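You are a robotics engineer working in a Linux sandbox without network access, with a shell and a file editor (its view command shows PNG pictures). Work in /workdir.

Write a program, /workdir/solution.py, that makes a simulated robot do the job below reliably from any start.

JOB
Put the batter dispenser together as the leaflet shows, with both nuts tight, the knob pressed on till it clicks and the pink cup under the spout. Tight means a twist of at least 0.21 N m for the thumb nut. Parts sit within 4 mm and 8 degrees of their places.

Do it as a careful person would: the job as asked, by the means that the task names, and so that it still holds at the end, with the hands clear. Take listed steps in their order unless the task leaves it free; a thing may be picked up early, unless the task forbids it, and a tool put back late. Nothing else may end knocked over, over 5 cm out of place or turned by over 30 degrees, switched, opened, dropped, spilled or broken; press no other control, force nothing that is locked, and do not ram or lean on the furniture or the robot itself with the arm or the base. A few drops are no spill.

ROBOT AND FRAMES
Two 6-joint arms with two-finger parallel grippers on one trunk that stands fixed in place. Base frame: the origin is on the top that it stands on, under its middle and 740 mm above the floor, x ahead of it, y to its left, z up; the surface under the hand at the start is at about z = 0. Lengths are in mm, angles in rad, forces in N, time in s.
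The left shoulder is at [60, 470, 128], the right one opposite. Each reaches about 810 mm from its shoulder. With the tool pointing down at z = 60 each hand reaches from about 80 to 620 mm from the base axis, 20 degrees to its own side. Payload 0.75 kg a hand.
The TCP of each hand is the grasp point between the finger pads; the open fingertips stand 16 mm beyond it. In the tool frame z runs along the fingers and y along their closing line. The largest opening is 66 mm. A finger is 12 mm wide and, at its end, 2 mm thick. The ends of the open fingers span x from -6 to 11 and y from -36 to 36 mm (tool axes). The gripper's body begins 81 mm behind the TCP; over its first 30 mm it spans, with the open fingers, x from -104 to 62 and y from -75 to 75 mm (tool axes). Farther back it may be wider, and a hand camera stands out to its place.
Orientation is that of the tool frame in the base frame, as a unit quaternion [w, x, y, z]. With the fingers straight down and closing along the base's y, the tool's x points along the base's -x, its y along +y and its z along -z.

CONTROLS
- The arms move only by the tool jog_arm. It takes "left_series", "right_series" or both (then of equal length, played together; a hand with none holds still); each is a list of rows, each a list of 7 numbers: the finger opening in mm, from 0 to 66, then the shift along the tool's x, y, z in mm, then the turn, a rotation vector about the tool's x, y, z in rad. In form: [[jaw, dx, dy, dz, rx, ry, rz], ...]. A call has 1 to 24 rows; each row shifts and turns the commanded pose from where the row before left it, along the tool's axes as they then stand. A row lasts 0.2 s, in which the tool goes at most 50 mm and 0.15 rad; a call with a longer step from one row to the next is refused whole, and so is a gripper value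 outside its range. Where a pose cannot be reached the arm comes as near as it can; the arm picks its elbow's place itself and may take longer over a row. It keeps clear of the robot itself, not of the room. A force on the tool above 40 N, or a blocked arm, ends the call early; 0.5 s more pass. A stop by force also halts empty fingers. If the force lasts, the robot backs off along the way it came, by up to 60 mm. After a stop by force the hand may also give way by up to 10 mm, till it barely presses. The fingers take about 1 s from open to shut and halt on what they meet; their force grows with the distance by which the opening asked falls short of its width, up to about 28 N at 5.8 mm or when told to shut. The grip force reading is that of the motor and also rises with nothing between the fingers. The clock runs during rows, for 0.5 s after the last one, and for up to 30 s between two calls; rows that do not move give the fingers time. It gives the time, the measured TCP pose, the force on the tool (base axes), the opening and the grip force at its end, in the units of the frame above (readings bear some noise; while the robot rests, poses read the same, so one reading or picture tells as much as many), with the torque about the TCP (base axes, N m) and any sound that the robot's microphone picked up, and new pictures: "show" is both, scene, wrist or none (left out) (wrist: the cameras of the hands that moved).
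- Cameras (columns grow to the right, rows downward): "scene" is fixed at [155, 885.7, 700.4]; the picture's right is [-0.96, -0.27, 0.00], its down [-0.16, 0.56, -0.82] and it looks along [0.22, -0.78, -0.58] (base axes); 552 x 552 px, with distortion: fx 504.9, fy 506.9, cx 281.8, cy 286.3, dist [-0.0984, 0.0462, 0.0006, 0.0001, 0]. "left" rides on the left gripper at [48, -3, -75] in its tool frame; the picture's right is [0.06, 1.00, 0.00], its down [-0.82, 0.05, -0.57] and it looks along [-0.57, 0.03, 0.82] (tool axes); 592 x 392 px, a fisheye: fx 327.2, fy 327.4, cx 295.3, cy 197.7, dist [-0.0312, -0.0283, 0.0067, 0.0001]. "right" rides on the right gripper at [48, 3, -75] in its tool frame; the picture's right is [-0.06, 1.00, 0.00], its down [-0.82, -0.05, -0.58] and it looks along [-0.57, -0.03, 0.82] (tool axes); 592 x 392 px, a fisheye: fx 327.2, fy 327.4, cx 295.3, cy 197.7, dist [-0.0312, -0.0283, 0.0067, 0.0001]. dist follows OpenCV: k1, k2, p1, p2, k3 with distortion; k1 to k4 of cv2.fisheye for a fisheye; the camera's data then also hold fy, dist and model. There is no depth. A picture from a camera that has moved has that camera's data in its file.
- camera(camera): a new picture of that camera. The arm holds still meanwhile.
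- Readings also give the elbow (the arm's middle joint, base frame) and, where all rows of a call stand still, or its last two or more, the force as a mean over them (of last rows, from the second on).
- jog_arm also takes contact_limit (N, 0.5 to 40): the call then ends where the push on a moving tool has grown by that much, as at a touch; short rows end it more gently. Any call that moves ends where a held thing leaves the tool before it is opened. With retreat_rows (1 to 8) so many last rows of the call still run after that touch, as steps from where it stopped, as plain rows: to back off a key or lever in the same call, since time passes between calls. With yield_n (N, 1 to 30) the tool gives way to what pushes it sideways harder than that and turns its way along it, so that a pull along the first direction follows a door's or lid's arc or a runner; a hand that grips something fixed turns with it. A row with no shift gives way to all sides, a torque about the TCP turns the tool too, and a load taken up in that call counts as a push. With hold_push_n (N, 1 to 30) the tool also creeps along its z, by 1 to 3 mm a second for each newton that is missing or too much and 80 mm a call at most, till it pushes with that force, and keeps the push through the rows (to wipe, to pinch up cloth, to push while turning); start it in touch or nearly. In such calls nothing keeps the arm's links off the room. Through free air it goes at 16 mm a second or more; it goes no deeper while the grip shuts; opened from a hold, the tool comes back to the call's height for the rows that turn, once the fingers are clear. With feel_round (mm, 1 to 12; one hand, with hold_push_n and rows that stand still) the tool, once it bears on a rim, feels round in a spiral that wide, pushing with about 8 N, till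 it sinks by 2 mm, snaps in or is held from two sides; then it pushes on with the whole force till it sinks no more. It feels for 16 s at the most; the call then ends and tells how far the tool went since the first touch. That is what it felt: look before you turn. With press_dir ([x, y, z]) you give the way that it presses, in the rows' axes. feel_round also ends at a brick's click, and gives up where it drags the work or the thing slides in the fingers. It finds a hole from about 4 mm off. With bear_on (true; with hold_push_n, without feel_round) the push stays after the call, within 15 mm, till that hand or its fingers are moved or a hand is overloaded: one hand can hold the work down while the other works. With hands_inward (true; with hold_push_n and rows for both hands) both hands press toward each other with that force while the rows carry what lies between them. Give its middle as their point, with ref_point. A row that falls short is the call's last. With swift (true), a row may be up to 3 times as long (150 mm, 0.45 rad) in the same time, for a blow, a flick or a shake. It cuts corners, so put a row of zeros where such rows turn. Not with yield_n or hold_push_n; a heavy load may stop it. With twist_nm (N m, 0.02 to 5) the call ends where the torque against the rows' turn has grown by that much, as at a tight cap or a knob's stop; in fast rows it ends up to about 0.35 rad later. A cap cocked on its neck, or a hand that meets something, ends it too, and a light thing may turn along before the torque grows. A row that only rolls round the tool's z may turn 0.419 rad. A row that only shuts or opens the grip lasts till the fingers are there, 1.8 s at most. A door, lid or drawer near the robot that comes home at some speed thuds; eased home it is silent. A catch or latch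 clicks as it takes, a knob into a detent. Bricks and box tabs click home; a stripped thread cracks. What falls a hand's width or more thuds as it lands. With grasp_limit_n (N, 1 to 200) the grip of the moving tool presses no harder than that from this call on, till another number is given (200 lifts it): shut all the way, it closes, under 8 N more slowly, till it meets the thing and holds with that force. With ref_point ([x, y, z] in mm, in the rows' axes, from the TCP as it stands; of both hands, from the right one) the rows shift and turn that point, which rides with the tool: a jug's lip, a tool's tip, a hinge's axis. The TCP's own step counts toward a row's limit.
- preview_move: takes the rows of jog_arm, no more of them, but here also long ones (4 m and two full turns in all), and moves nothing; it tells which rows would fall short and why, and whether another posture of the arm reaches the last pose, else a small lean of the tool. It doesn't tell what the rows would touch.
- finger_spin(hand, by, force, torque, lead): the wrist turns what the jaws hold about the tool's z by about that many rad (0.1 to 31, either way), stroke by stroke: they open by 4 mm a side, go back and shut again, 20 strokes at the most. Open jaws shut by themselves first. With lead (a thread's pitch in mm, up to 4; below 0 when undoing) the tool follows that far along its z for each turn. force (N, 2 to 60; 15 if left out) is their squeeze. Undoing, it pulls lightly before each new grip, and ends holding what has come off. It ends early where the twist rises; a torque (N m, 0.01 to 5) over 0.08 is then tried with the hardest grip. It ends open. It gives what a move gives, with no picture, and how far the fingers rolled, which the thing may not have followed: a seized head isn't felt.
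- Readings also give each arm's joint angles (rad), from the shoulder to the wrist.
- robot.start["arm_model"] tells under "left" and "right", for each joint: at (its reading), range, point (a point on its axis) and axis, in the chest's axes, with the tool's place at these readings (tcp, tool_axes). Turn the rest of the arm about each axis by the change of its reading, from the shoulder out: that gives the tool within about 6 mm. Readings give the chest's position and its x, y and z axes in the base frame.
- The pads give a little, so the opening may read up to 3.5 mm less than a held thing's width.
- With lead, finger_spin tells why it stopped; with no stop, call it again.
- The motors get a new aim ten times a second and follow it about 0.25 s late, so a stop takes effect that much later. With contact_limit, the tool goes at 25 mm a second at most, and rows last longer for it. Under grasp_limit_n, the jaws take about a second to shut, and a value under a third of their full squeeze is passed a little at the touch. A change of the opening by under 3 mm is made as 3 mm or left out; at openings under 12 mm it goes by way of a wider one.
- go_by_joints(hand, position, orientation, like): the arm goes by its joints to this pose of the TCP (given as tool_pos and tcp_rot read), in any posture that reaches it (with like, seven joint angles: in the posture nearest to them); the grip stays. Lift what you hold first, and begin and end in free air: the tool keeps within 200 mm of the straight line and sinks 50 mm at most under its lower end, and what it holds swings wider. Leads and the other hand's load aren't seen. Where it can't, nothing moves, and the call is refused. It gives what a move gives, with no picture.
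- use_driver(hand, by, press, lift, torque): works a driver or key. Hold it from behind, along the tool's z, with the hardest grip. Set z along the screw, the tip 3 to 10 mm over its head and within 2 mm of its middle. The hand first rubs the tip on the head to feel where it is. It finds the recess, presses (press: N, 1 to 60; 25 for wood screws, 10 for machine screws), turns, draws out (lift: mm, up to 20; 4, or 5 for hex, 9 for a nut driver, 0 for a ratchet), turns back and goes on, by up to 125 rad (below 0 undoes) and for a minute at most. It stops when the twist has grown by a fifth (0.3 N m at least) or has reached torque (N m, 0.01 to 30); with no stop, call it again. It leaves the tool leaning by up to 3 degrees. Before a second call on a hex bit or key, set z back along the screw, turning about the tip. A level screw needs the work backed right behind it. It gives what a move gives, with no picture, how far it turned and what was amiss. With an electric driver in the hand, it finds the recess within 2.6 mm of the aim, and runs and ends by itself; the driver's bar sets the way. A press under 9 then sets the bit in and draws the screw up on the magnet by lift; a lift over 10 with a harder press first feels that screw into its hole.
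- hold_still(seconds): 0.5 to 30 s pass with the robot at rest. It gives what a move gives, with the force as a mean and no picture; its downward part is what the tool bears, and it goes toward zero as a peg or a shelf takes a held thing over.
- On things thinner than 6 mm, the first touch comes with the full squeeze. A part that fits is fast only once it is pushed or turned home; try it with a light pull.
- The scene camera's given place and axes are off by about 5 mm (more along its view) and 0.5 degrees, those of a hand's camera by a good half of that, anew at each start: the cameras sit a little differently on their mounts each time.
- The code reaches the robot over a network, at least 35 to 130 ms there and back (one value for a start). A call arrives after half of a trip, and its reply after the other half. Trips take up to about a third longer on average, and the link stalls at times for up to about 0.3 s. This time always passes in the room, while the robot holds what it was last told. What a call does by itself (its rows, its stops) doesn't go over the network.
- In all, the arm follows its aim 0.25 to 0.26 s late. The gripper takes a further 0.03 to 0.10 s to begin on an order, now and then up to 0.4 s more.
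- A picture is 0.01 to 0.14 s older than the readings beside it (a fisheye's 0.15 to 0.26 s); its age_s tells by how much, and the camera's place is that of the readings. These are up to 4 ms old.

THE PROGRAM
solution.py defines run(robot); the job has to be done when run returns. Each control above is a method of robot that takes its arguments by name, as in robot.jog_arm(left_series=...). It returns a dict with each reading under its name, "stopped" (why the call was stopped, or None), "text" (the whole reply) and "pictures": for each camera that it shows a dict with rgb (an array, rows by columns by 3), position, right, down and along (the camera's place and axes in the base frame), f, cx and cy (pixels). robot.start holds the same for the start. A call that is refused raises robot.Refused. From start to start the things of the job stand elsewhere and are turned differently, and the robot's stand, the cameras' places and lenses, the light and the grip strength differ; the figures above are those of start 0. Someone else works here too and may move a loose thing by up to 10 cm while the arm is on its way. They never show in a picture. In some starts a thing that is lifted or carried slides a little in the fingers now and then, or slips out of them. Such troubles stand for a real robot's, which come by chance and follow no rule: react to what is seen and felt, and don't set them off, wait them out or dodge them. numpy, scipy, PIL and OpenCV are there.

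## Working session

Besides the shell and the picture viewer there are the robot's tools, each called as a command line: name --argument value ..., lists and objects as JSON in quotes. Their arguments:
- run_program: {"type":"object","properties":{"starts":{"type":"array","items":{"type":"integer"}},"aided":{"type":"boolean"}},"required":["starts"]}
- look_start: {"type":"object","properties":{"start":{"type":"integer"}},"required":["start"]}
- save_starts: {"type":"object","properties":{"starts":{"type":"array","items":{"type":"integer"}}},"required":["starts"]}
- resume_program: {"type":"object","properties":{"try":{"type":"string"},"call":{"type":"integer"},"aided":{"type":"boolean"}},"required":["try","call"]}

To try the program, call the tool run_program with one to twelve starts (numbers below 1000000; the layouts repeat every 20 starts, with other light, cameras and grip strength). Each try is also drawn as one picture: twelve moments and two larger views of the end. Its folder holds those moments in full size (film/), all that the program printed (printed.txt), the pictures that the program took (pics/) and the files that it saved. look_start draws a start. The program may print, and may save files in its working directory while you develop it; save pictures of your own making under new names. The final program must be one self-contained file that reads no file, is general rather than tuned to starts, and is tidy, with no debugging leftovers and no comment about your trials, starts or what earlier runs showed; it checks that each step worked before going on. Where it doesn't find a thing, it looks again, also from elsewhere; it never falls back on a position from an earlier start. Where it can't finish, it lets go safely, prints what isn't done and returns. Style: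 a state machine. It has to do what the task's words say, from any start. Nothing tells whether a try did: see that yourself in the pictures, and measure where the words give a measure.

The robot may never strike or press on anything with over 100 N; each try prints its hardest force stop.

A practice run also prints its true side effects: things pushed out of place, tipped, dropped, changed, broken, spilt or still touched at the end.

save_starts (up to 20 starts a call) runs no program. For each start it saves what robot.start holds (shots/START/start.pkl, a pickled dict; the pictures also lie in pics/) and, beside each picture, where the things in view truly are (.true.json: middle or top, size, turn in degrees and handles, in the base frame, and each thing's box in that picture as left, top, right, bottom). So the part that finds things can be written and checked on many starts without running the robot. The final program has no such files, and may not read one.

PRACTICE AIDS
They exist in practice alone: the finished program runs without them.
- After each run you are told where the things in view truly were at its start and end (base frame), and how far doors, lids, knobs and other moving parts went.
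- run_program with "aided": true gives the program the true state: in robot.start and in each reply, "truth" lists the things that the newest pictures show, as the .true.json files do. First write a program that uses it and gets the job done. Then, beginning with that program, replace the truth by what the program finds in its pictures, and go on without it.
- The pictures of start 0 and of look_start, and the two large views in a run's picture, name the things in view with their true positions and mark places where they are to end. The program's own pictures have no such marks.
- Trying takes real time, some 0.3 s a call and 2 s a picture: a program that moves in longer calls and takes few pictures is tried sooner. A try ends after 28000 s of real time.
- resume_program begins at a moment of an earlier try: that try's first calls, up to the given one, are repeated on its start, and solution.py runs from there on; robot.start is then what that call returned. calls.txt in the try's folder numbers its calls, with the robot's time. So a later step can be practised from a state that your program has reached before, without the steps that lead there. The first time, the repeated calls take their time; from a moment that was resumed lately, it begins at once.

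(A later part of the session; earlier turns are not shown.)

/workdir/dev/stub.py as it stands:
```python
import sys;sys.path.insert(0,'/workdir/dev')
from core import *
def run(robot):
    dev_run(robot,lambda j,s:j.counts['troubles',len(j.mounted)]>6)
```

```bash
cd /workdir; cat src/78_finder.py; cat src/86_skills.py
```

```text
# ----------------------------------------------------------------------------- finding

def table_grid(step):
    xs, ys = np.arange(-116, 760, step), np.arange(-560, 560, step)
    return np.stack(np.meshgrid(xs, ys, [0.0], indexing="ij"), -1)[:, :, 0]


def colour_share(masks, colour, points):
    """In what share of the views, each within its mask, a point has the colour; near views count for more."""
    hits, total = np.zeros(points.shape[:-1]), np.zeros(points.shape[:-1])
    for view, mask in masks.items():
        pixels = view.project(points)
        weight = sample(mask, pixels) * (250 / norm(points - view.eye).clip(250)) ** 2
        hits += weight * sample(view.tints[colour], pixels) / 255
        total += weight
    return hits / (total + 0.15)


def attitudes(part):
    """The rotations in which a part is looked for."""
    if part.name == "leaflet":
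        return [turn(Z * yaw * DEG) @ turn(Y * LEAFLET_LEAN) for yaw in range(-30, 31, 5)]
    if part.name in ("stand", "yoke"):
        return [turn(Z * yaw * DEG) for yaw in range(0, 180, 5)]
    tilts = dict(funnel=(0, 66, 75, 180), rod=(0, 84, 96), spring=(0, 90), lid=(0, 17, 150, 180)).get(part.name, (0, 22, 48, 75, 100, 135, 180))
    return [turn(Z * heading) @ turn(Y * tilt * DEG) for tilt in tilts
            for heading in np.linspace(0, 2 * np.pi, 1 + int((14 + part.reach / 4) * np.sin(tilt * DEG)), endpoint=False)]


class Finder:
    """Finds parts by their colour, then by their outline, in several views at once."""

    def __init__(self, world, board):
        self.world, self.board, self.dice = world, board, np.random.default_rng(0)

    def find_board(self, views):
        """Finds the board as wood on green, and calibrates the arms on it."""
        grid, masks, options = table_grid(8), {view: view.free for view in views}, []
        wood = (colour_share(masks, "wood", grid) - colour_share(masks, "green", grid)).astype(np.float32)
        offsets = np.stack(np.meshgrid(*[np.arange(-480, 481, 8)] * 2, [0], indexing="ij"), -1)[:, :, 0]
        for yaw in np.arange(-45, 46, 2) * DEG:
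            beyond = (abs(offsets @ turn(Z * yaw))[..., :2] - BOARD_HALF).max(-1)
            merit = cv2.filter2D(wood, -1, -np.sign(beyond) * (abs(beyond) < 48), borderType=cv2.BORDER_CONSTANT)
            options.append((merit.max(), pose(grid.reshape(-1, 3)[merit.argmax()], turn(Z * yaw))))
        saved = self.world.snapshot()
        self.world.put(self.board, max(options, key=lambda option: option[0])[1], spread(15, 0.2, 0.0005, 0.04))
        self.world.fit(views, [self.board], (24, 16, 10, 6, 4, 3, 2, 1.5, 1))
        log("   board", describe(self.board.frame), self.world.support(views, self.board))
        if self.world.support(views, self.board)[0] < SEEN:
            self.world.lose(self.board)
            self.world.restore(saved, views)
        return self.board.frame is not None

    def floor(self, points):
        """The height of what a thing at these points would lie on."""
        height = BOARD_TOP * (abs(local(self.board.frame, points)[..., :2]) < BOARD_HALF).all(-1)
        for part in self.world.parts:
            if part.name == "stand":
                on_plate = (abs(local(part.frame, points)[..., :2]) < PLATE_HALF).all(-1)
                height = np.where(on_plate, part.frame[2, 3] + PLATE_TOP, height)
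        return height

    def sunk(self, part):
        """How deep a small part would lie in its floor."""
        skin = place(part.frame, part.skin)
        return (self.floor(skin).min() - skin[:, 2].min()) * (part.name in SMALL)

    def unexplained(self, view, colour):
        """The mask of a view without the known things that might have this colour."""
        mask, clouds = view.free.copy(), list(FIXTURES)
        for part in self.world.parts:
            if colour in ("steel", "glint", "black", "pale") or COLOURS.get(part.name) in (colour, "pink") or part.name == "leaflet":
                flat = part is self.board or (part.name == "stand" and colour != "steel")
                clouds += [place(part.pose_at(view.joints), solid.skin(8)) for solid in part.solids[flat:]]
        for cloud in clouds:
            cloud = cloud[local(view.pose, cloud)[:, 2] > 0]
            if len(cloud) > 2:
                cv2.fillConvexPoly(mask, cv2.convexHull(view.project(cloud).round().astype(np.int32)), 0)
        return cv2.erode(mask, np.ones((7, 7), np.uint8))

    def spots(self, views, part, count):
        """Places on the table that have the part's colour and that nothing known explains."""
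        step = np.clip(part.reach / 8, 3, 8)
        grid = table_grid(step)
        heights = dict(leaflet=(50,), stand=(22,), funnel=(45, 100), rod=(8, 39), spring=(7, 14)).get(part.name, (part.middle[2],))
        masks, merit = {view: self.unexplained(view, COLOURS[part.name]) for view in views}, 0
        x, y, _ = local(self.board.frame, grid).transpose(2, 0, 1)
        open_table = (x < 330) & (y > -430) & (norm(grid) > 75) & (norm(abs(grid - 60 * X) - 470 * Y) > 125)
        for height in heights:
            share = colour_share(masks, COLOURS[part.name], grid + Z * (self.floor(grid)[..., None] + height)) * open_table
            blur = min(part.reach, 100 if part.name != "rod" else 12) / 3 / step
            merit = np.maximum(merit, cv2.GaussianBlur(share, (0, 0), blur) - 0.5 * cv2.GaussianBlur(share, (0, 0), 3 * blur))
        peaks = (merit == cv2.dilate(merit, np.ones((7, 7), np.uint8))) & (merit > max(0.04, 0.3 * merit.max()))
        return sorted(zip(merit[peaks], grid[peaks]), key=lambda peak: -peak[0])[:count]

    def merits(self, views, part, frame, motions, blur):
        """How well the part's outline matches, to about blur mm, after each of some small motions (4 x 4) of the frame."""
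        edges, total = 0, 1e-6
        for view in views:
            points, tangents = part.outline(frame, view.eye, max(part.reach / 12, 3) / 300)
            if len(points) > 8:
                zoom = max(np.round(800 / norm(view.eye - points.mean(0))) / 2, 1)
                pixels = view.project(points @ motions[:, :3, :3].transpose(0, 2, 1) + motions[:, None, :3, 3])
                edges += view.agreement(pixels, view.normals(points, tangents)[1], blur * zoom, part.glints()).sum(1) * zoom ** 0.5
                total += 0.7 * sample(view.free, pixels).sum(1) + 0.3 * len(points)
        return edges / total + np.zeros(len(motions))

    def scatter(self, pivot, doubt, count):
        """Random small motions along and about the axes of a pivot; the first one is none."""
        steps = self.dice.normal(0, doubt, (count, 6)) * (np.arange(count) > 0)[:, None]
        motions = np.tile(np.eye(4), (count, 1, 1))
        motions[:, :3, :3], motions[:, :3, 3] = Rotation.from_rotvec(steps[:, 3:]).as_matrix(), steps[:, :3]
        return pivot @ motions @ inverse(pivot)

    def polish(self, views, part, frame, doubt):
        """Climbs to the nearest pose that matches well: (merit, frame)."""
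        for blur, share in ((3, 1.0), (2, 0.6), (1.5, 0.4), (1, 0.25), (1, 0.15)):
            motions = self.scatter(pose(place(frame, part.middle)), share * doubt, 120)
            merits = self.merits(views, part, frame, motions, blur)
            frame = motions[merits.argmax()] @ frame
        return merits.max(), frame

    def find_coils(self, view, part, tilt):
        """Finds the wire of a held spring, whose many edges would mislead a plain fit; returns its support."""
        tool, options, fits = part.holder.tool(view.joints[part.holder]), [], []
        for phase in np.arange(12) * np.pi / 6:
            part.held_solids, frame = coil_solids(phase), tool @ part.frame
            for share, count in ((1, 1500), (0.2, 300)):
                motions = self.scatter(tool @ pose(part.centre()), share * np.array([2.5, 0.2, 2.5, 0.005, tilt, 0.005]), count)
                merits = self.merits([view], part, frame, motions, 0.12)
                frame = motions[merits.argmax()] @ frame
            options.append((merits.max(), part.held_solids, inverse(tool) @ frame))
        for _, solids, frame in sorted(options, key=lambda option: -option[0])[:6]:
            saved, part.held_solids = self.world.snapshot(), solids
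            self.world.put(part, frame, spread(2, 2, 0.03, 0.03), part.holder)
            self.world.fit([view], [part], (2, 1.5, 1, 1))
            fits.append((self.world.support([view], part)[0], self.world.snapshot()))
            self.world.restore(saved, [view])
        log("   coils", np.array([fit[0] for fit in fits]) * 100)
        support, snapshot = max(fits, key=lambda fit: fit[0])
        self.world.restore(snapshot, [view])
        return support

    def poses_at(self, views, part, spot):
        """The likeliest poses of a part that lies near a spot, and no lower than that: (merit, frame) each."""
        centre = np.r_[spot[:2], max(self.floor(spot), spot[2]) + min(part.middle[2], 50)]
        views = [view for view in views if sample(view.free, view.project(centre[None]))[0] > 0] or views
        views = sorted(views, key=lambda view: norm(view.eye - centre))[:5]
        reach = dict(leaflet=160, funnel=40, rod=90, stand=75, yoke=40).get(part.name, 8)
        steps = np.linspace(-reach, reach, int(np.sqrt(reach) * 1.1) * 2 + 1)
        motions = np.array([pose((x, y, 0)) for x in steps for y in steps])
        found = []
        for rotation in attitudes(part):
            frame = pose(spot - rotation @ part.middle, rotation)
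            skin = place(frame, part.skin)
            frame[2, 3] += (self.floor(skin).clip(spot[2]) - skin[:, 2]).max()
            for rise in dict(yoke=(0, 12), stand=(0, -6)).get(part.name, (0,)):
                merits = self.merits(views, part, shifted(frame, rise * Z), motions, 3 if reach > 8 else 1.5)
                found.append((merits.max() + 0.03 * (abs(rotation[2, 2]) > 0.99), shifted(motions[merits.argmax()] @ frame, rise * Z)))
        doubt = spread(steps[1] - steps[0], 3, 0, 0) + np.r_[0, 0, 0, np.full(3, min(5 / part.reach, 0.2))]
        found = sorted(found, key=lambda option: -option[0])
        return [self.polish(views, part, frame, doubt) for _, frame in found[:4]] + [option for option in found[:8] if abs(option[1][2, 2]) > 0.99][:1]

    def choose(self, views, part, guesses, searches=()):
        """Enters the part at the best of some (bonus, frame) guesses; returns its support, 0 if none fits."""
        fits, tilt = [], min(4 / part.reach, 0.15)
        for bonus, frame in guesses:
            saved = self.world.snapshot()
            self.world.put(part, frame, spread(3, 3, tilt, tilt))
            self.world.fit(views, [part], (2.5, 2, 1.5, 1, 1), searches)
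            support, count = self.world.support(views, part)
            log("     ", part.name, "bonus %.2f support %.2f" % (bonus, support), count, place(part.frame, part.middle), "tilt %.0f" % (lean(part.frame) / DEG))
            if support > SEEN and count > 20:
                support -= 0.04 * np.clip(self.sunk(part) - 2, 0, 8)
                fits.append((support + bonus, support, self.world.snapshot()))
            self.world.restore(saved, views)
            self.world.lose(part)
        if not fits:
            return 0.0
        _, support, snapshot = max(fits, key=lambda fit: fit[0])
        self.world.restore(snapshot, views)
        return support

    def find(self, views, part):
        """Enters the part where the views of the whole table show it; tells whether they do."""
        self.world.lose(part)
        found = []
        for tint, spot in self.spots(views, part, 3):
            if tint ** 2 * 0.3 > max([score for score, _ in found], default=0):
                found += [(merit * tint ** 2 / 2, frame) for merit, frame in self.poses_at(views, part, spot)]
        return self.choose(views, part, [guess for guess in sorted(found, key=lambda guess: -guess[0])[:5] if guess[0] > 0.015]) > 0

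    def refind(self, views, part):
        """Enters the part anew from close views of the place where it was; tells whether they show it."""
        before, saved = part.frame, self.world.snapshot()
        if self.choose(views, part, [(0, before)], (10, 4)) < CLEARLY_SEEN:
            self.world.restore(saved, views)
            guesses = self.poses_at(views, part, part.centre() * [1, 1, 0])
            self.choose(views, part, [(0, frame) for _, frame in guesses] + [(0, before)], (4,))
        return part.frame is not None
# ----------------------------------------------------------------------------- skills

# The left hand's places (x, y, heading in degrees) for looking over the board, and over the rest of the table.
LOOKOUTS = ((210, 390, -90), (170, 150, -30), (330, 110, -70), (290, 260, 10), (410, 280, -50), (470, 400, -95))
FURTHER_LOOKOUTS = ((470, 170, -10), (300, 330, 60), (200, 260, -150), (110, 270, -100))


class Worker:
    """Looks at parts, takes them and sets them down."""

    def __init__(self, robot):
        self.world, self.board = World(), Part("board")
        self.rig, self.finder = Rig(robot, self.world), Finder(self.world, self.board)
        self.planner = Planner(self.rig, self.board)

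    def load(self, hand):
        return next((part for part in self.world.parts if part.holder is hand), None)

    def go(self, hand, goal, jaw=None):
        """Travels to a posture, sending the other hand home if it is in the way."""
        jaw, other = hand.jaw if jaw is None else jaw, self.rig.other(hand)
        route = self.planner.space(hand, max(jaw, hand.opening)).route(hand.joints, goal)
        if route is None and travel(other.joints, other.home) > 40 and goal is not hand.home:
            self.park(other)
            route = self.planner.space(hand, max(jaw, hand.opening)).route(hand.joints, goal)
        if route is None:
            raise Trouble("no free route for the %s hand" % hand.name)
        hand.jaw = jaw
        self.rig.move({hand: route})
        hand.recall_command()

    def reach(self, hand, tool, jaw=None):
        goal = min(hand.postures(tool), key=discomfort, default=None)
        if goal is None:
            raise Trouble("a pose is out of reach")
        self.go(hand, goal, jaw)

    def park(self, *hands):
        for hand in hands:
            if travel(hand.joints, hand.home) > 40:
                self.go(hand, hand.home)

    def look_round(self, lookouts, variant):
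        """Pictures of the table, from places that change with the variant."""
        views, swerve = [], turn(Z * 2.4 * variant) @ X * min(variant, 1)
        self.park(*self.rig.hands)
        for hand in self.rig.hands:
            for x, y, yaw in lookouts:
                tool = pose((x + 30 * swerve[0], (y + 30 * swerve[1]) * hand.side, 290), facing((yaw + 15 * swerve[0]) * hand.side * DEG))
                space = self.planner.space(hand, WIDEST)
                paths = (space.along([shifted(tool, rise * Z)], 25) for rise in (0, 45, 80))
                for path in itertools.islice(filter(None, paths), 1):
                    self.go(hand, path[0], WIDEST)
                    views.append(self.rig.picture(hand))
            self.park(hand)
        return views

    def watch(self, hands, focus, parts, avoid=(), **options):
        """Takes one of the free hands to where it sees the parts well; returns that hand, or None."""
        choices = {hand: self.planner.viewpoint(hand, focus, parts, avoid, **options) for hand in hands}
        hand = max(hands, key=lambda each: choices[each][0])
        if choices[hand][0] > 0:
            self.go(hand, choices[hand][1], WIDEST)
            return hand
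        return None

    def close_looks(self, part):
        """Pictures of a part from two sides; where none is free, the hands are cleared and look from farther off."""
        views, near = [], max(140, 2.2 * part.reach)
        for _ in range(3):
            hand = self.watch(self.rig.hands, part.centre(), [part], [view.eye for view in views], radius=part.reach,
                              distances=(near, near + 45, near + 110), slopes=(20, 32, 45, 60))
            if hand:
                views.append(self.rig.picture(hand))
            else:
                self.park(*self.rig.hands)
                near += 50
            if len(views) == 2:
                break
        return views

    def inspect(self, part):
        """Makes sure from near how a part lies; tells whether it is there."""
        views = self.close_looks(part)
        found = bool(views) and self.finder.refind(views, part)
        if found:
            self.level(part)
            self.world.fit(views, [part])
            debug_views(self, views, [part])
        return found

    def seek(self, views, part):
        """Looks from near at the places that have the colour of a part which the views did not make out."""
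        for _, spot in self.finder.spots(views, part, 2):
            if part.frame is None:
                self.world.put(part, resting(part, spot + Z * self.finder.floor(spot)), spread(5, 5, 0.1))
                if not self.inspect(part):
                    self.world.lose(part)

    def level(self, part):
        """A part that stands nearly on end on one floor stands quite on end."""
        up = np.sign(part.frame[2, 2])
        foot = place(part.frame, part.skin[up * part.skin[:, 2] < (up * part.skin[:, 2]).min() + 1])
        if part.name == "stand":
            if lean(part.frame) < 2 * DEG:
                self.world.put(part, levelled(part.frame), spread(2, 0.2, 0.0007, 0.01))
        elif part.name in SMALL and abs(part.frame[2, 2]) > np.cos(12 * DEG) and abs(self.finder.floor(foot) - foot[:, 2].mean()).max() < 4:
            spot = np.r_[part.centre()[:2], self.finder.floor(foot).max()]
            self.world.put(part, resting(part, spot, np.diag([1, up, up])), spread(1, 0.5, 0.002))
        elif part.name != "yoke":
            self.world.put(part, righted(part.frame), spread(1, 1, 0.01))

    def follow(self, views, parts, near, far=None):
        """Refits parts of which the first may have moved a little, or else by more; returns its support, 0 if it is not seen."""
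        fits = []
        for doubt, searches in ((near, (5,)), (far, (24, 4))):
            if doubt is not None and max([support for support, _ in fits], default=0) < CLEARLY_SEEN:
                saved = self.world.snapshot()
                self.world.loosen(parts[0], doubt)
                self.world.fit(views, parts, searches=searches)
                support, count = self.world.support(views, parts[0])
                log("   follow", parts[0].name, searches[0], round(support, 2), count, np.array([100 * self.world.support([v], p)[0] for p in parts for v in views]).round())
                debug_views(self, views, parts)
                if support > parts[0].least_support() and count > 12:
                    fits.append((support - 0.002 * searches[0], self.world.snapshot()))
                self.world.restore(saved, views)
        if not fits:
            return 0.0
        support, snapshot = max(fits, key=lambda fit: fit[0])
        self.world.restore(snapshot, views)
        return support

    def look(self, hands):
        return [self.rig.picture(hand) for hand in hands]

    def grips(self, hand, part):
        return max(part.grip.width - 6, 0.8) < hand.opening < part.grip.width + 4

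    def close_in(self, part, hand, hold):
        """Brings the open fingers round a part, looking at it on the way."""
        rig = self.rig
        self.reach(hand, backed(part.frame @ hold, APPROACH), gape(part.grip))
        for distance in (22, 5):
            before = part.centre()
            seen = self.follow(self.look([hand]), [part], spread(1, 0.3, 0.003, 0.005), spread(8, 0.5, 0.005, 0.05))
            if not seen or norm(part.centre() - before) > 7:
                raise Trouble("the %s is not where it was" % part.name)
            tool = part.frame @ hold
            rig.settle(hand, backed(tool, max(distance, min(norm(hand.now()[:3, 3] - tool[:3, 3]) - 8, 35))), tolerance=1.5, tries=4)
            rig.glide(hand, backed(tool, distance))
        if rig.settle(hand, tool, part.grip.depth * Z) > 4:
            raise Trouble("the fingers do not get round the %s" % part.name)

    def grasp(self, part, hand, hold):
        self.park(self.rig.other(hand))
        self.close_in(part, hand, hold)
        self.rig.set_jaws([hand], 0, part.grip.force)
        log("   grip opening %.1f" % hand.opening)
        if not self.grips(hand, part):
            raise Trouble("the fingers missed the %s" % part.name)
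        frame = inverse(hand.now()) @ part.frame
        self.world.put(part, shifted(frame, -Y * (frame @ hold)[1, 3]), spread(0.5, 0.5, 0.01, 0.01), hand)

    def follow_load(self, part, eyes, others=()):
        """Refits a held part, and the things near it, from new pictures."""
        views = self.look(eyes)
        if part.name == "spring":
            self.finder.find_coils(views[0], part, 0.05)
        if not self.grips(part.holder, part) or not self.follow(views, [part, *others], spread(1, 1, 0.03, 0.01), spread(4, 4, 0.15, 0.05)):
            raise Trouble("the %s has slipped" % part.name)
        log("   in hand", describe(part.frame))
        return views

    def refind_load(self, part):
        """Looks with both hands how a part now sits in the fingers; tells whether they see it."""
        hand, before = part.holder, part.frame
        at, pads = hand.now() @ before, place(hand.now(), part.grip.depth * Z)
        eye = self.watch([self.rig.other(hand)], place(at, part.middle), [part], [place(hand.now(), hand.mount[:3, 3])], radius=part.reach)
        views = self.look(filter(None, (hand, eye)))
        if part.name == "spring" and any(self.finder.find_coils(views[0], part, tilt) > 0.62 for tilt in (0.05, 0.25, 0.25)):
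            return True
        turns = [hand.now()[:3, 1] * angle for angle in range(-60, 61, 12)] + [hand.now()[:3, 0] * angle for angle in (-22, -11, 11, 22)]
        guesses = [(-0.002 * norm(vector), turned(at, turn(vector * DEG), pads)) for vector in turns]
        found = self.finder.choose(views, part, guesses, (24, 8, 4))
        self.world.put(part, inverse(hand.now()) @ part.frame if found else before, spread(1, 1, 0.02, 0.02), hand)
        return bool(found)

    def let_go(self, hand, opening):
        """Opens the fingers and draws them back."""
        part = self.load(hand)
        if part:
            self.world.put(part, hand.now() @ part.frame, spread(1, 1, 0.02, 0.01))
        self.rig.set_jaws([hand], opening)
        self.withdraw(hand)

    def retreat(self, hand, shifts, stride):
        """Makes the first of some short moves that ends with room round the hand, or else the roomiest."""
        space, gaps = self.planner.space(hand), []
        for shift in shifts:
            joints = hand.posture_near(shifted(hand.now(), shift), hand.joints, margin=0.05)
            gaps.append(min(space.gap(joints), 4) if joints is not None and abs(joints - hand.joints).max() < 1 else -np.inf)
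        if max(gaps) > -np.inf:
            self.rig.glide(hand, shifted(hand.now(), shifts[np.argmax(gaps)]), stride)

    def withdraw(self, hand):
        self.retreat(hand, [-share * APPROACH * hand.now()[:3, 2] for share in (1, 0.75, 0.55)], 10)

    def rise(self, hand, height):
        self.retreat(hand, [share * height * Z for share in (1, 0.7, 0.4)], 15)

    def lower(self, part, mouth, seat, guided=0.0, enough=-2.5, hardest=12.0):
        """Lowers a held part from mouth toward seat till it bears, or till its height over the seat is small enough.
        Below the height guided, the part is left to find its own way sideways."""
        hand, last = part.holder, -np.inf
        foot, span = part.frame[:3, 3], max(mouth[2, 3] - seat[2, 3], 1.0)
        for _ in range(40):
            here, push = place(hand.now(), foot), -hand.strain(foot)[2]
            height = here[2] - seat[2, 3]
            log("     lower h %.1f push %.1f off" % (height, push), (here - blend(seat, mouth, np.clip(height / span, 0, 1))[:3, 3])[:2], hand.force)
            if height < enough or push > 1.45 * hardest or (push > min(hardest, 3.5 if height < 2 else 7) and last - height < 0.7):
                break
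            step = min(3.5 if height > span - 3 else np.clip((height - 3) / 2, 3, 14), max(1.2 * hardest - max(push, 0), 1.5))
            at = blend(seat, mouth, np.clip((height - step) / span, 0, 1))
            at[2, 3], last = here[2] - step, height
            if height < guided:
                at[:2, 3] += np.clip(here - at[:3, 3], -1.5, 1.5)[:2]
            self.rig.move({hand: [hand.correction(at @ inverse(part.frame), foot, 0.05, 0.9)]}, 10, free=False)

    def stand_on_board(self, part, rest):
        """Sets a held part down in a resting pose."""
        hand = part.holder
        self.reach(hand, shifted(rest, LIFT * Z) @ inverse(part.frame))
        self.follow([self.rig.picture(hand)], [part, self.board], spread(1, 1, 0.03, 0.01), spread(4, 4, 0.15, 0.05))
        self.rig.glide(hand, shifted(rest, 9 * Z) @ inverse(part.frame))
        self.rig.settle(hand, shifted(rest, 5 * Z) @ inverse(part.frame), part.frame[:3, 3], 1.5, 0.03, 5)
        self.lower(part, shifted(rest, 5 * Z), rest)
        self.let_go(hand, release_gape(part.grip))

    def carry(self, stand, frames, holds):
        """Takes the stand through its poses, a post in each hand. Where a shoulder cannot keep it lifted, that end is dragged."""
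        rig, last = self.rig, stand.frame
        for hand, hold in holds.items():
            self.close_in(stand, hand, hold)
        rig.set_jaws(rig.hands, 0)
        if not all(self.grips(hand, stand) for hand in rig.hands):
            raise Trouble("the fingers missed the posts")
        holds = {hand: inverse(stand.frame) @ hand.now() for hand in rig.hands}
        unloaded = {hand: hand.drift.copy() for hand in rig.hands}
        try:
            rig.move({hand: hand.path_through([shifted(hand.now(), TAKE_UP * Z)]) for hand in rig.hands}, 9)
            for frame, height in [(frame, CARRIED) for frame in (frames[0], *frames)] + [(frames[-1], -5)]:
                tools = {hand: frame @ inverse(last) @ hand.now() for hand in rig.hands}
                for hand, tool in tools.items():
                    tool[2, 3] = min((frame @ holds[hand])[2, 3] + height, hand.now()[2, 3] + hand.spare_lift())
                rig.move({hand: hand.path_through([tool]) for hand, tool in tools.items()}, 7)
                last, misses = frame, np.array([(hand.now() - frame @ hold)[:3, 3] for hand, hold in holds.items()])
                log("   slide", describe(last), insets(self.board, last), misses.ravel(), [hand.force for hand in rig.hands], np.array([(hand.command-hand.joints)[1]*1e3 for hand in rig.hands]))
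                self.world.put(stand, shifted(frame, misses.mean(0) * [1, 1, 0]), spread(4, 1, 0.005, 0.03))
                if norm(misses[:, :2]).max() > 18:
                    raise Trouble("the stand does not come along")
        finally:
            for hand in rig.hands:
                hand.drift = unloaded[hand]
            rig.relax(*rig.hands)
        log("   carried", [((hand.now() - last @ hold)[:3, 3], hand.force, hand.opening) for hand, hold in holds.items()])
        rig.set_jaws(rig.hands, gape(stand.grip))
        for hand in rig.hands:
            self.withdraw(hand)
```

```bash
cd /workdir/dev; export OMP_NUM_THREADS=1; time python3 fnd.py 2>&1 | tail -40; cd ..; cp dev/stub.py solution.py; cat dev/resume.txt 2>/dev/null
```

```text
20 board True 0.70 [1.5 1.2] 2.4s
21 board True 0.69 [-1.1  0.8] 2.3s
   stand err [0.2 0.3 7. ] tilt 4/4 sup 0.81 15.9s
22 board True 0.68 [ 0.7 -0.5] 2.3s
23 board True 0.69 [ 0.7 -1.5] 2.4s
24 board True 0.64 [ 1.4 -2.4] 2.3s
25 board True 0.78 [2.2 2.3] 2.2s
26 board True 0.71 [ 0.3 -0.7] 2.2s
27 board True 0.67 [-3.2  0.7] 2.2s
28 board True 0.70 [ 5.8 -3.5] 2.2s
29 board True 0.71 [1.2 0.8] 2.2s
30 board True 0.71 [6.6 2. ] 2.2s
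31 board True 0.71 [-1.3 -0. ] 2.1s
   spring err [-0.8  3.2  2.5] tilt 113/90 sup 0.60 2.8s
33 board True 0.69 [2.7 0.4] 2.1s
   nut NOT FOUND
36 board True 0.71 [ 0.1 -2. ] 2.1s
37 board True 0.57 [ 1.7 -1.9] 2.2s
leaflet [ 47.7   0.9 -37.8  29.   90.8] [1.8 1.9 1.2 0.3 5.5] 80.0
stand [-0.   0.2  5.7  0.1 80.5] [0.7 0.8 0.5 0.4 4.6] 65.0
yoke [-0.2  0.8 -0.3  0.3 83.3] [1.4 0.6 0.4 0.1 5.2] 67.0
lid [-0.8 -0.2 -0.8  0.4 83.5] [1.9 0.6 0.7 0.2 3.4] 75.0
funnel [ 0.3 -0.5  1.1  0.3 71.1] [1.6 1.2 0.7 0.2 4.8] 57.0
rod [ 0.2 -0.2  1.8  0.4 79.3] [1.  0.9 0.4 0.1 4.5] 71.0
knob [ 0.4  0.5 -0.2  1.2 78.8] [0.8 0.8 0.7 2.1 6.9] 59.0
cup [-0.2  0.5 -0.3  0.4 66.8] [1.1 0.7 0.5 0.3 7.7] 58.0
nut [ 0.   0.5 -1.3  2.7 80.9] [1.1 0.8 0.8 2.5 7.2] 63.0
spring [ 0.1  0.   0.9  2.6 67.6] [1.1 1.4 1.5 5.4 4.4] 60.0
/workdir/runs/038_start170/states/0381_next_step.pkl
real	5m3.516s
user	9m42.072s
sys	0m2.122s
```

```bash
cd /workdir; cat dev/stub.py; cat dev/build.sh; cat dev/fnd.py | head -50
```

```text
import sys;sys.path.insert(0,'/workdir/dev')
from core import *
def run(robot):
    dev_run(robot,lambda j,s:j.counts['troubles',len(j.mounted)]>6)
#!/bin/bash
cd /workdir; cat src/*.py dev/debug.py > dev/core.py
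python3 dev/final.py
from sim import *
import core
def one(d,verbose=False):
    n=int(d.split('start')[-1]);T=truth_of(n)
    w=Worker(Fake(0));V=load_views(w.rig,d,0,30);F=Finder(w.world,w.board);t=time.time()
    ok=F.find_board(V);b=[t for t in T if 'board' in t['name']][0]
    s='%d board %s %.2f %s %.1fs'%(n,ok,w.world.support(V,w.board)[0],(w.board.frame[:3,3]-b['centre'])[:2],time.time()-t)
    E=[]
    for nm in 'stand leaflet lid yoke funnel cup knob rod nut nut spring'.split():
        t=time.time();p=Part(nm)
        if not F.find(V,p): s+='\n   %s NOT FOUND'%nm;continue
        c=place(p.frame,p.middle)-(w.board.frame[:3,3]-b['centre'])*[1,1,0];tr=min([t for t in T if NAMES[t['name']]==nm],key=lambda t:norm(c-t['centre']))
        e=norm(c-tr['centre']);tl=angle_between(p.frame[:3,2],Z)/DEG
        tr['n']=tr.get('n',0)+1;E.append((nm,c-tr['centre'],tl-tr['tilt'],w.world.support(V,p)[0]))
        if verbose or nm!='leaflet' and (e>7 or abs(tl-tr['tilt'])>20) or nm=='leaflet' and norm(c-tr['centre']-[50,0,-36])>14: s+='\n   %s err %s tilt %.0f/%.0f sup %.2f %.1fs'%(nm,c-tr['centre'],tl,tr['tilt'],w.world.support(V,p)[0],time.time()-t)
    return s,E
if __name__=='__main__':
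    from multiprocessing import Pool
    ds=[d for d in sorted(glob.glob('../runs/01[01]_start*')) if len(sys.argv)<2 or d.split('start')[-1] in sys.argv[1:]]
    if len(ds)==1: print(one(ds[0],True)[0])
    else:
        A=[]
        for s,E in Pool(2).imap(one,ds): print(s,flush=True);A+=E
        for nm in COLOURS:
            e=np.array([np.r_[a[1],a[2],a[3]*100] for a in A if a[0]==nm]);print(nm,np.median(e,0),e.std(0),e[:,4].min().round())
```

run_program --starts '[1081,1042,1063,1014,1055,1004,1038,1010]' --aided true

```text
start 1081: the program ran to its end; ended at 1529 s after 858 calls; force stops 0; side effects: none; picture: runs/048_start1081/film.png
truly, at the start (base frame, mm): dispenser stand middle [523.0, -98.0, 97.0], turned -3.0 degrees; small pink cup middle [243.0, -313.0, 27.0], turned 55.0 degrees; funnel yoke middle [351.0, 213.0, 28.0], turned 0.0 degrees; batter funnel middle [486.0, -364.0, 80.0], turned 130.0 degrees; valve rod middle [466.0, -257.0, 105.0], turned -90.0 degrees; valve spring middle [339.0, -93.0, 26.0], turned 65.0 degrees; funnel lid middle [256.0, -132.0, 27.0], turned -94.0 degrees; thumb nut middle [163.0, -16.0, 9.0], turned -113.0 degrees; thumb nut middle [431.0, 7.0, 21.0], turned 170.0 degrees; valve knob middle [307.0, 104.0, 25.0], turned 103.0 degrees; dispenser board middle [366.0, -72.0, 20.0], turned -90.0 degrees; dispenser leaflet middle [638.0, 228.0, 133.0], turned -90.0 degrees
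truly, at the end (base frame, mm): dispenser stand middle [367.0, -31.0, 103.0], turned -63.0 degrees; small pink cup middle [366.0, -31.0, 53.0], turned 64.0 degrees; funnel yoke middle [366.0, -32.0, 176.0], turned 117.0 degrees; batter funnel middle [366.0, -32.0, 151.0], turned 170.0 degrees; valve rod middle [366.0, -31.0, 177.0], turned -62.0 degrees; funnel lid middle [367.0, -31.0, 226.0], turned -84.0 degrees; thumb nut middle [409.0, -116.0, 188.0], turned -108.0 degrees; thumb nut middle [324.0, 54.0, 188.0], turned 124.0 degrees; valve knob middle [366.0, -30.0, 273.0], turned 143.0 degrees; dispenser leaflet middle [638.0, 228.0, 133.0], turned -90.0 degrees
The dispenser is put together.

start 1042: the program ran to its end; ended at 1315 s after 616 calls; force stops 0; side effects: none; picture: runs/048_start1042/film.png
truly, at the start (base frame, mm): dispenser stand middle [282.0, 102.0, 97.0], turned 178.0 degrees; small pink cup middle [256.0, -97.0, 27.0], turned -90.0 degrees; funnel yoke middle [351.0, 363.0, 28.0], turned 0.0 degrees; batter funnel middle [489.0, -233.0, 80.0], turned 127.0 degrees; valve rod middle [466.0, -107.0, 105.0], turned -90.0 degrees; valve spring middle [517.0, -117.0, 26.0], turned 20.0 degrees; funnel lid middle [344.0, -223.0, 27.0], turned 115.0 degrees; thumb nut middle [236.0, 259.0, 21.0], turned 111.0 degrees; thumb nut middle [501.0, 245.0, 21.0], turned -72.0 degrees; valve knob middle [476.0, 157.0, 25.0], turned 36.0 degrees; dispenser board middle [366.0, 78.0, 20.0], turned -90.0 degrees; steamer cloth middle [473.0, -485.0, 27.0], its own corners [[395.0, -432.0, 3.0], [362.0, -537.0, 2.0], [506.0, -556.0, 0.0], [500.0, -347.0, 47.0]], 25% lying open; purple puto pack middle [146.0, -635.0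, 23.0], turned 3.0 degrees; dispenser leaflet middle [638.0, 378.0, 133.0], turned -90.0 degrees
truly, at the end (base frame, mm): dispenser stand middle [301.0, 21.0, 103.0], turned -82.0 degrees; small pink cup middle [301.0, 22.0, 53.0], turned -82.0 degrees; funnel yoke middle [320.0, 30.0, 152.0], turned -69.0 degrees; batter funnel middle [508.0, -230.0, 80.0], turned 128.0 degrees; valve rod middle [483.0, -105.0, 105.0], turned -89.0 degrees; valve spring middle [534.0, -114.0, 26.0], turned 21.0 degrees; funnel lid middle [363.0, -224.0, 27.0], turned 116.0 degrees; thumb nut middle [244.0, 255.0, 21.0], turned 112.0 degrees; thumb nut middle [509.0, 248.0, 21.0], turned -71.0 degrees; valve knob middle [486.0, 159.0, 25.0], turned 38.0 degrees; dispenser board middle [379.0, 78.0, 20.0], turned -89.0 degrees
Trouble in ready_stand: the stand does not come along
Trouble in approach: a move was stopped: stopped in row 19 (left hand): the held thing left the tool; the commanded pose is now the measured one
Trouble in search_guide: the yoke is not in sight
Trouble in search_guide: the yoke is not in sight
Trouble in search_guide: the yoke is not in sight
Trouble in search_guide: the yoke is not in sight
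Trouble in search_guide: the yoke is not in sight
Trouble in search_guide: the yoke is not in sight

start 1063: the program ran to its end; ended at 1454 s after 822 calls; force stops 0; side effects: none; picture: runs/048_start1063/film.png
truly, at the start (base frame, mm): dispenser stand middle [381.0, 67.0, 103.0], turned -18.0 degrees; small pink cup middle [392.0, -125.0, 27.0], turned 101.0 degrees; funnel yoke middle [351.0, 313.0, 28.0], turned 0.0 degrees; batter funnel middle [508.0, -285.0, 80.0], turned -105.0 degrees; valve rod middle [466.0, -157.0, 105.0], turned -90.0 degrees; valve spring middle [325.0, -186.0, 26.0], turned -38.0 degrees; funnel lid middle [239.0, -280.0, 27.0], turned -175.0 degrees; thumb nut middle [196.0, 218.0, 14.0], turned 70.0 degrees; thumb nut middle [345.0, 202.0, 21.0], turned 46.0 degrees; valve knob middle [468.0, 203.0, 25.0], turned -109.0 degrees; dispenser board middle [366.0, 28.0, 20.0], turned -90.0 degrees; dispenser leaflet middle [645.0, 324.0, 133.0], turned -89.0 degrees
truly, at the end (base frame, mm): dispenser stand middle [321.0, 27.0, 103.0], turned 53.0 degrees; small pink cup middle [321.0, 28.0, 53.0], turned 172.0 degrees; funnel yoke middle [320.0, 27.0, 176.0], turned -127.0 degrees; batter funnel middle [320.0, 28.0, 151.0], turned -45.0 degrees; valve rod middle [320.0, 28.0, 177.0], turned -58.0 degrees; funnel lid middle [321.0, 27.0, 226.0], turned -51.0 degrees; thumb nut middle [263.0, -48.0, 188.0], turned 125.0 degrees; thumb nut middle [378.0, 103.0, 188.0], turned 0.0 degrees; valve knob middle [321.0, 27.0, 273.0], turned -146.0 degrees; steamer cloth middle [473.0, -535.0, 27.0], its own corners [[395.0, -482.0, 3.0], [362.0, -587.0, 2.0], [506.0, -606.0, 0.0], [500.0, -397.0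, 47.0]], 25% lying open; dispenser leaflet middle [645.0, 324.0, 133.0], turned -89.0 degrees
The dispenser is put together.

start 1014: the program ran to its end; ended at 1369 s after 760 calls; force stops 0; side effects: none; picture: runs/048_start1014/film.png
truly, at the start (base frame, mm): dispenser stand middle [281.0, -22.0, 103.0], turned -90.0 degrees; small pink cup middle [408.0, -90.0, 27.0], turned -168.0 degrees; funnel yoke middle [301.0, 263.0, 28.0], turned 0.0 degrees; batter funnel middle [450.0, -338.0, 80.0], turned -39.0 degrees; valve rod middle [416.0, -207.0, 105.0], turned -90.0 degrees; valve spring middle [411.0, 16.0, 26.0], turned 103.0 degrees; funnel lid middle [229.0, -250.0, 27.0], turned 28.0 degrees; thumb nut middle [119.0, 159.0, 9.0], turned 144.0 degrees; thumb nut middle [396.0, 153.0, 21.0], turned 5.0 degrees; valve knob middle [349.0, 146.0, 25.0], turned -170.0 degrees; dispenser board middle [316.0, -22.0, 20.0], turned -90.0 degrees; dispenser leaflet middle [594.0, 285.0, 133.0], turned -89.0 degrees
truly, at the end (base frame, mm): dispenser stand middle [285.0, -24.0, 103.0], turned -92.0 degrees; small pink cup middle [285.0, -24.0, 53.0], turned -153.0 degrees; funnel yoke middle [285.0, -24.0, 176.0], turned -92.0 degrees; batter funnel middle [286.0, -24.0, 151.0], turned -9.0 degrees; valve rod middle [286.0, -25.0, 177.0], turned -67.0 degrees; funnel lid middle [286.0, -25.0, 226.0], turned -79.0 degrees; thumb nut middle [281.0, -119.0, 188.0], turned 95.0 degrees; thumb nut middle [288.0, 71.0, 188.0], turned -51.0 degrees; valve knob middle [286.0, -26.0, 273.0], turned 159.0 degrees; steamer cloth middle [423.0, -585.0, 27.0], its own corners [[345.0, -532.0, 3.0], [312.0, -637.0, 2.0], [456.0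, -656.0, 0.0], [450.0, -447.0, 47.0]], 25% lying open; dispenser leaflet middle [594.0, 285.0, 133.0], turned -89.0 degrees
Trouble in pick: the nut is not where it was
The dispenser is put together.

start 1055: the program ran to its end; ended at 311 s after 180 calls; force stops 0; side effects: none; picture: runs/048_start1055/film.png
truly, at the start (base frame, mm): dispenser stand middle [223.0, -9.0, 103.0], turned 134.0 degrees; small pink cup middle [246.0, -208.0, 27.0], turned 59.0 degrees; funnel yoke middle [301.0, 263.0, 28.0], turned 0.0 degrees; batter funnel middle [354.0, -384.0, 80.0], turned -177.0 degrees; valve rod middle [416.0, -207.0, 105.0], turned -90.0 degrees; valve spring middle [394.0, -105.0, 26.0], turned 43.0 degrees; funnel lid middle [228.0, -340.0, 27.0], turned 8.0 degrees; thumb nut middle [118.0, 199.0, 9.0], turned 12.0 degrees; thumb nut middle [352.0, 172.0, 21.0], turned -169.0 degrees; valve knob middle [386.0, 102.0, 25.0], turned 93.0 degrees; dispenser board middle [316.0, -22.0, 20.0], turned -90.0 degrees; dispenser leaflet middle [588.0, 278.0, 133.0], turned -90.0 degrees
truly, at the end (base frame, mm): dispenser stand middle [223.0, -9.0, 103.0], turned 134.0 degrees; small pink cup middle [246.0, -208.0, 27.0], turned 59.0 degrees; funnel yoke middle [301.0, 263.0, 28.0], turned 0.0 degrees; batter funnel middle [354.0, -384.0, 80.0], turned -177.0 degrees; valve rod middle [416.0, -207.0, 105.0], turned -90.0 degrees; valve spring middle [394.0, -105.0, 26.0], turned 43.0 degrees; funnel lid middle [228.0, -340.0, 27.0], turned 8.0 degrees; thumb nut middle [118.0, 199.0, 9.0], turned 12.0 degrees; thumb nut middle [352.0, 172.0, 21.0], turned -169.0 degrees; valve knob middle [386.0, 102.0, 25.0], turned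 93.0 degrees; steamer cloth middle [422.0, -585.0, 27.0], its own corners [[345.0, -532.0, 3.0], [311.0, -637.0, 2.0], [456.0, -657.0, 0.0], [450.0, -447.0, 47.0]], 25% lying open; dispenser leaflet middle [588.0, 278.0, 133.0], turned -90.0 degrees
Trouble in survey: the board is not in sight
Trouble in survey: the board is not in sight
Trouble in survey: the board is not in sight
Trouble in survey: the board is not in sight
Trouble in survey: the board is not in sight
Trouble in survey: the board is not in sight
Trouble in survey: the board is not in sight

start 1004: the program ran to its end; ended at 1696 s after 975 calls; force stops 0; side effects: none; picture: runs/048_start1004/film.png
truly, at the start (base frame, mm): dispenser stand middle [458.0, 41.0, 103.0], turned -92.0 degrees; small pink cup middle [333.0, -25.0, 27.0], turned -166.0 degrees; funnel yoke middle [350.0, 313.0, 28.0], turned 0.0 degrees; batter funnel middle [465.0, -296.0, 80.0], turned -17.0 degrees; valve rod middle [464.0, -158.0, 105.0], turned -90.0 degrees; valve spring middle [361.0, -211.0, 26.0], turned 32.0 degrees; funnel lid middle [198.0, -172.0, 26.0], turned -10.0 degrees; thumb nut middle [210.0, 215.0, 21.0], turned -122.0 degrees; thumb nut middle [375.0, 213.0, 21.0], turned -105.0 degrees; valve knob middle [318.0, 128.0, 25.0], turned 10.0 degrees; dispenser board middle [365.0, 28.0, 20.0], turned -90.0 degrees; dispenser leaflet middle [638.0, 328.0, 133.0], turned -90.0 degrees
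truly, at the end (base frame, mm): dispenser stand middle [349.0, 0.0, 103.0], turned -94.0 degrees; small pink cup middle [349.0, -1.0, 53.0], turned -171.0 degrees; funnel yoke middle [349.0, -1.0, 176.0], turned -94.0 degrees; batter funnel middle [349.0, -2.0, 151.0], turned 177.0 degrees; valve rod middle [349.0, -2.0, 177.0], turned -72.0 degrees; funnel lid middle [349.0, -3.0, 226.0], turned 29.0 degrees; thumb nut middle [342.0, -95.0, 188.0], turned 179.0 degrees; thumb nut middle [356.0, 95.0, 188.0], turned -134.0 degrees; valve knob middle [350.0, -3.0, 273.0], turned 36.0 degrees; steamer cloth middle [473.0, -535.0, 27.0], its own corners [[395.0, -482.0, 3.0], [362.0, -587.0, 2.0], [506.0, -606.0, 0.0], [500.0, -397.0, 47.0]], 25% lying open; dispenser leaflet middle [638.0, 328.0, 133.0], turned -90.0 degrees
Trouble in ready_stand: the stand does not come along
Trouble in insert: the funnel has slipped
Trouble in pick: the funnel has slipped
The dispenser is put together.

start 1038: the program ran to its end; ended at 1946 s after 964 calls; force stops 0; side effects: none; picture: runs/048_start1038/film.png
truly, at the start (base frame, mm): dispenser stand middle [262.0, -13.0, 103.0], turned -40.0 degrees; small pink cup middle [397.0, -186.0, 27.0], turned 64.0 degrees; funnel yoke middle [351.0, 263.0, 28.0], turned 0.0 degrees; batter funnel middle [483.0, -72.0, 80.0], turned 0.0 degrees; valve rod middle [466.0, -207.0, 105.0], turned -90.0 degrees; valve spring middle [497.0, -176.0, 26.0], turned -114.0 degrees; funnel lid middle [344.0, -326.0, 27.0], turned 70.0 degrees; thumb nut middle [192.0, 167.0, 11.0], turned -161.0 degrees; thumb nut middle [409.0, 147.0, 21.0], turned -167.0 degrees; valve knob middle [490.0, 145.0, 25.0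], turned -78.0 degrees; dispenser board middle [366.0, -22.0, 20.0], turned -90.0 degrees; dispenser leaflet middle [638.0, 278.0, 133.0], turned -90.0 degrees
truly, at the end (base frame, mm): dispenser stand middle [306.0, -12.0, 103.0], turned -72.0 degrees; small pink cup middle [305.0, -12.0, 53.0], turned 97.0 degrees; funnel yoke middle [306.0, -11.0, 176.0], turned -72.0 degrees; batter funnel middle [483.0, -72.0, 80.0], turned 0.0 degrees; valve rod middle [466.0, -207.0, 105.0], turned -90.0 degrees; valve spring middle [497.0, -176.0, 26.0], turned -114.0 degrees; funnel lid middle [344.0, -326.0, 27.0], turned 70.0 degrees; thumb nut middle [276.0, 79.0, 188.0], turned -65.0 degrees; thumb nut middle [336.0, -102.0, 188.0], turned 113.0 degrees; valve knob middle [490.0, 145.0, 25.0], turned -78.0 degrees
Trouble in insert: the yoke does not go on
Trouble in next_step: the funnel is not in sight
Trouble in next_step: the funnel is not in sight
Trouble in next_step: the funnel is not in sight
Trouble in next_step: the funnel is not in sight
Trouble in next_step: the funnel is not in sight
Trouble in next_step: the funnel is not in sight
Trouble in next_step: the funnel is not in sight

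start 1010: the program ran to its end; ended at 1849 s after 1068 calls; force stops 1, the hardest at 48 N; side effects: none; picture: runs/048_start1010/film.png
truly, at the start (base frame, mm): dispenser stand middle [241.0, 48.0, 103.0], turned -96.0 degrees; small pink cup middle [406.0, -175.0, 27.0], turned 171.0 degrees; funnel yoke middle [351.0, 313.0, 28.0], turned 0.0 degrees; batter funnel middle [589.0, 5.0, 36.0], turned -98.0 degrees; valve rod middle [466.0, -157.0, 105.0], turned -90.0 degrees; valve spring middle [346.0, 50.0, 26.0], turned -52.0 degrees; funnel lid middle [473.0, -318.0, 27.0], turned -75.0 degrees; thumb nut middle [197.0, 216.0, 14.0], turned 69.0 degrees; thumb nut middle [404.0, 126.0, 21.0], turned 124.0 degrees; valve knob middle [459.0, 196.0, 25.0], turned -115.0 degrees; dispenser board middle [366.0, 28.0, 20.0], turned -90.0 degrees; dispenser leaflet middle [642.0, 323.0, 133.0], turned -90.0 degrees
truly, at the end (base frame, mm): dispenser stand middle [283.0, 18.0, 103.0], turned -86.0 degrees; small pink cup middle [283.0, 16.0, 53.0], turned 160.0 degrees; funnel yoke middle [283.0, 18.0, 176.0], turned -86.0 degrees; batter funnel middle [283.0, 18.0, 151.0], turned -67.0 degrees; valve rod middle [283.0, 19.0, 177.0], turned -20.0 degrees; funnel lid middle [283.0, 19.0, 226.0], turned -27.0 degrees; thumb nut middle [289.0, -77.0, 188.0], turned 63.0 degrees; thumb nut middle [277.0, 113.0, 188.0], turned 90.0 degrees; valve knob middle [283.0, 19.0, 273.0], turned -140.0 degrees; steamer cloth middle [473.0, -535.0, 27.0], its own corners [[395.0, -482.0, 3.0], [362.0, -587.0, 2.0], [506.0, -606.0, 0.0], [500.0, -397.0, 47.0]], 25% lying open; dispenser leaflet middle [642.0, 323.0, 133.0], turned -90.0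 degrees
Trouble in insert: the yoke does not go on
Trouble in put_by: a move was stopped: stopped in row 1 (right hand): the force on the tool passed its limit at 48 N (the readings are from after the stop); the commanded pose is now the measured one
Trouble in pick: the funnel has slipped
Trouble in insert: the spring does not go on
Trouble in insert: the spring has slipped
Trouble in approach: the spring has slipped
Trouble in approach: the spring has slipped
Trouble in insert: the spring does not go on
The dispenser is put together.
```

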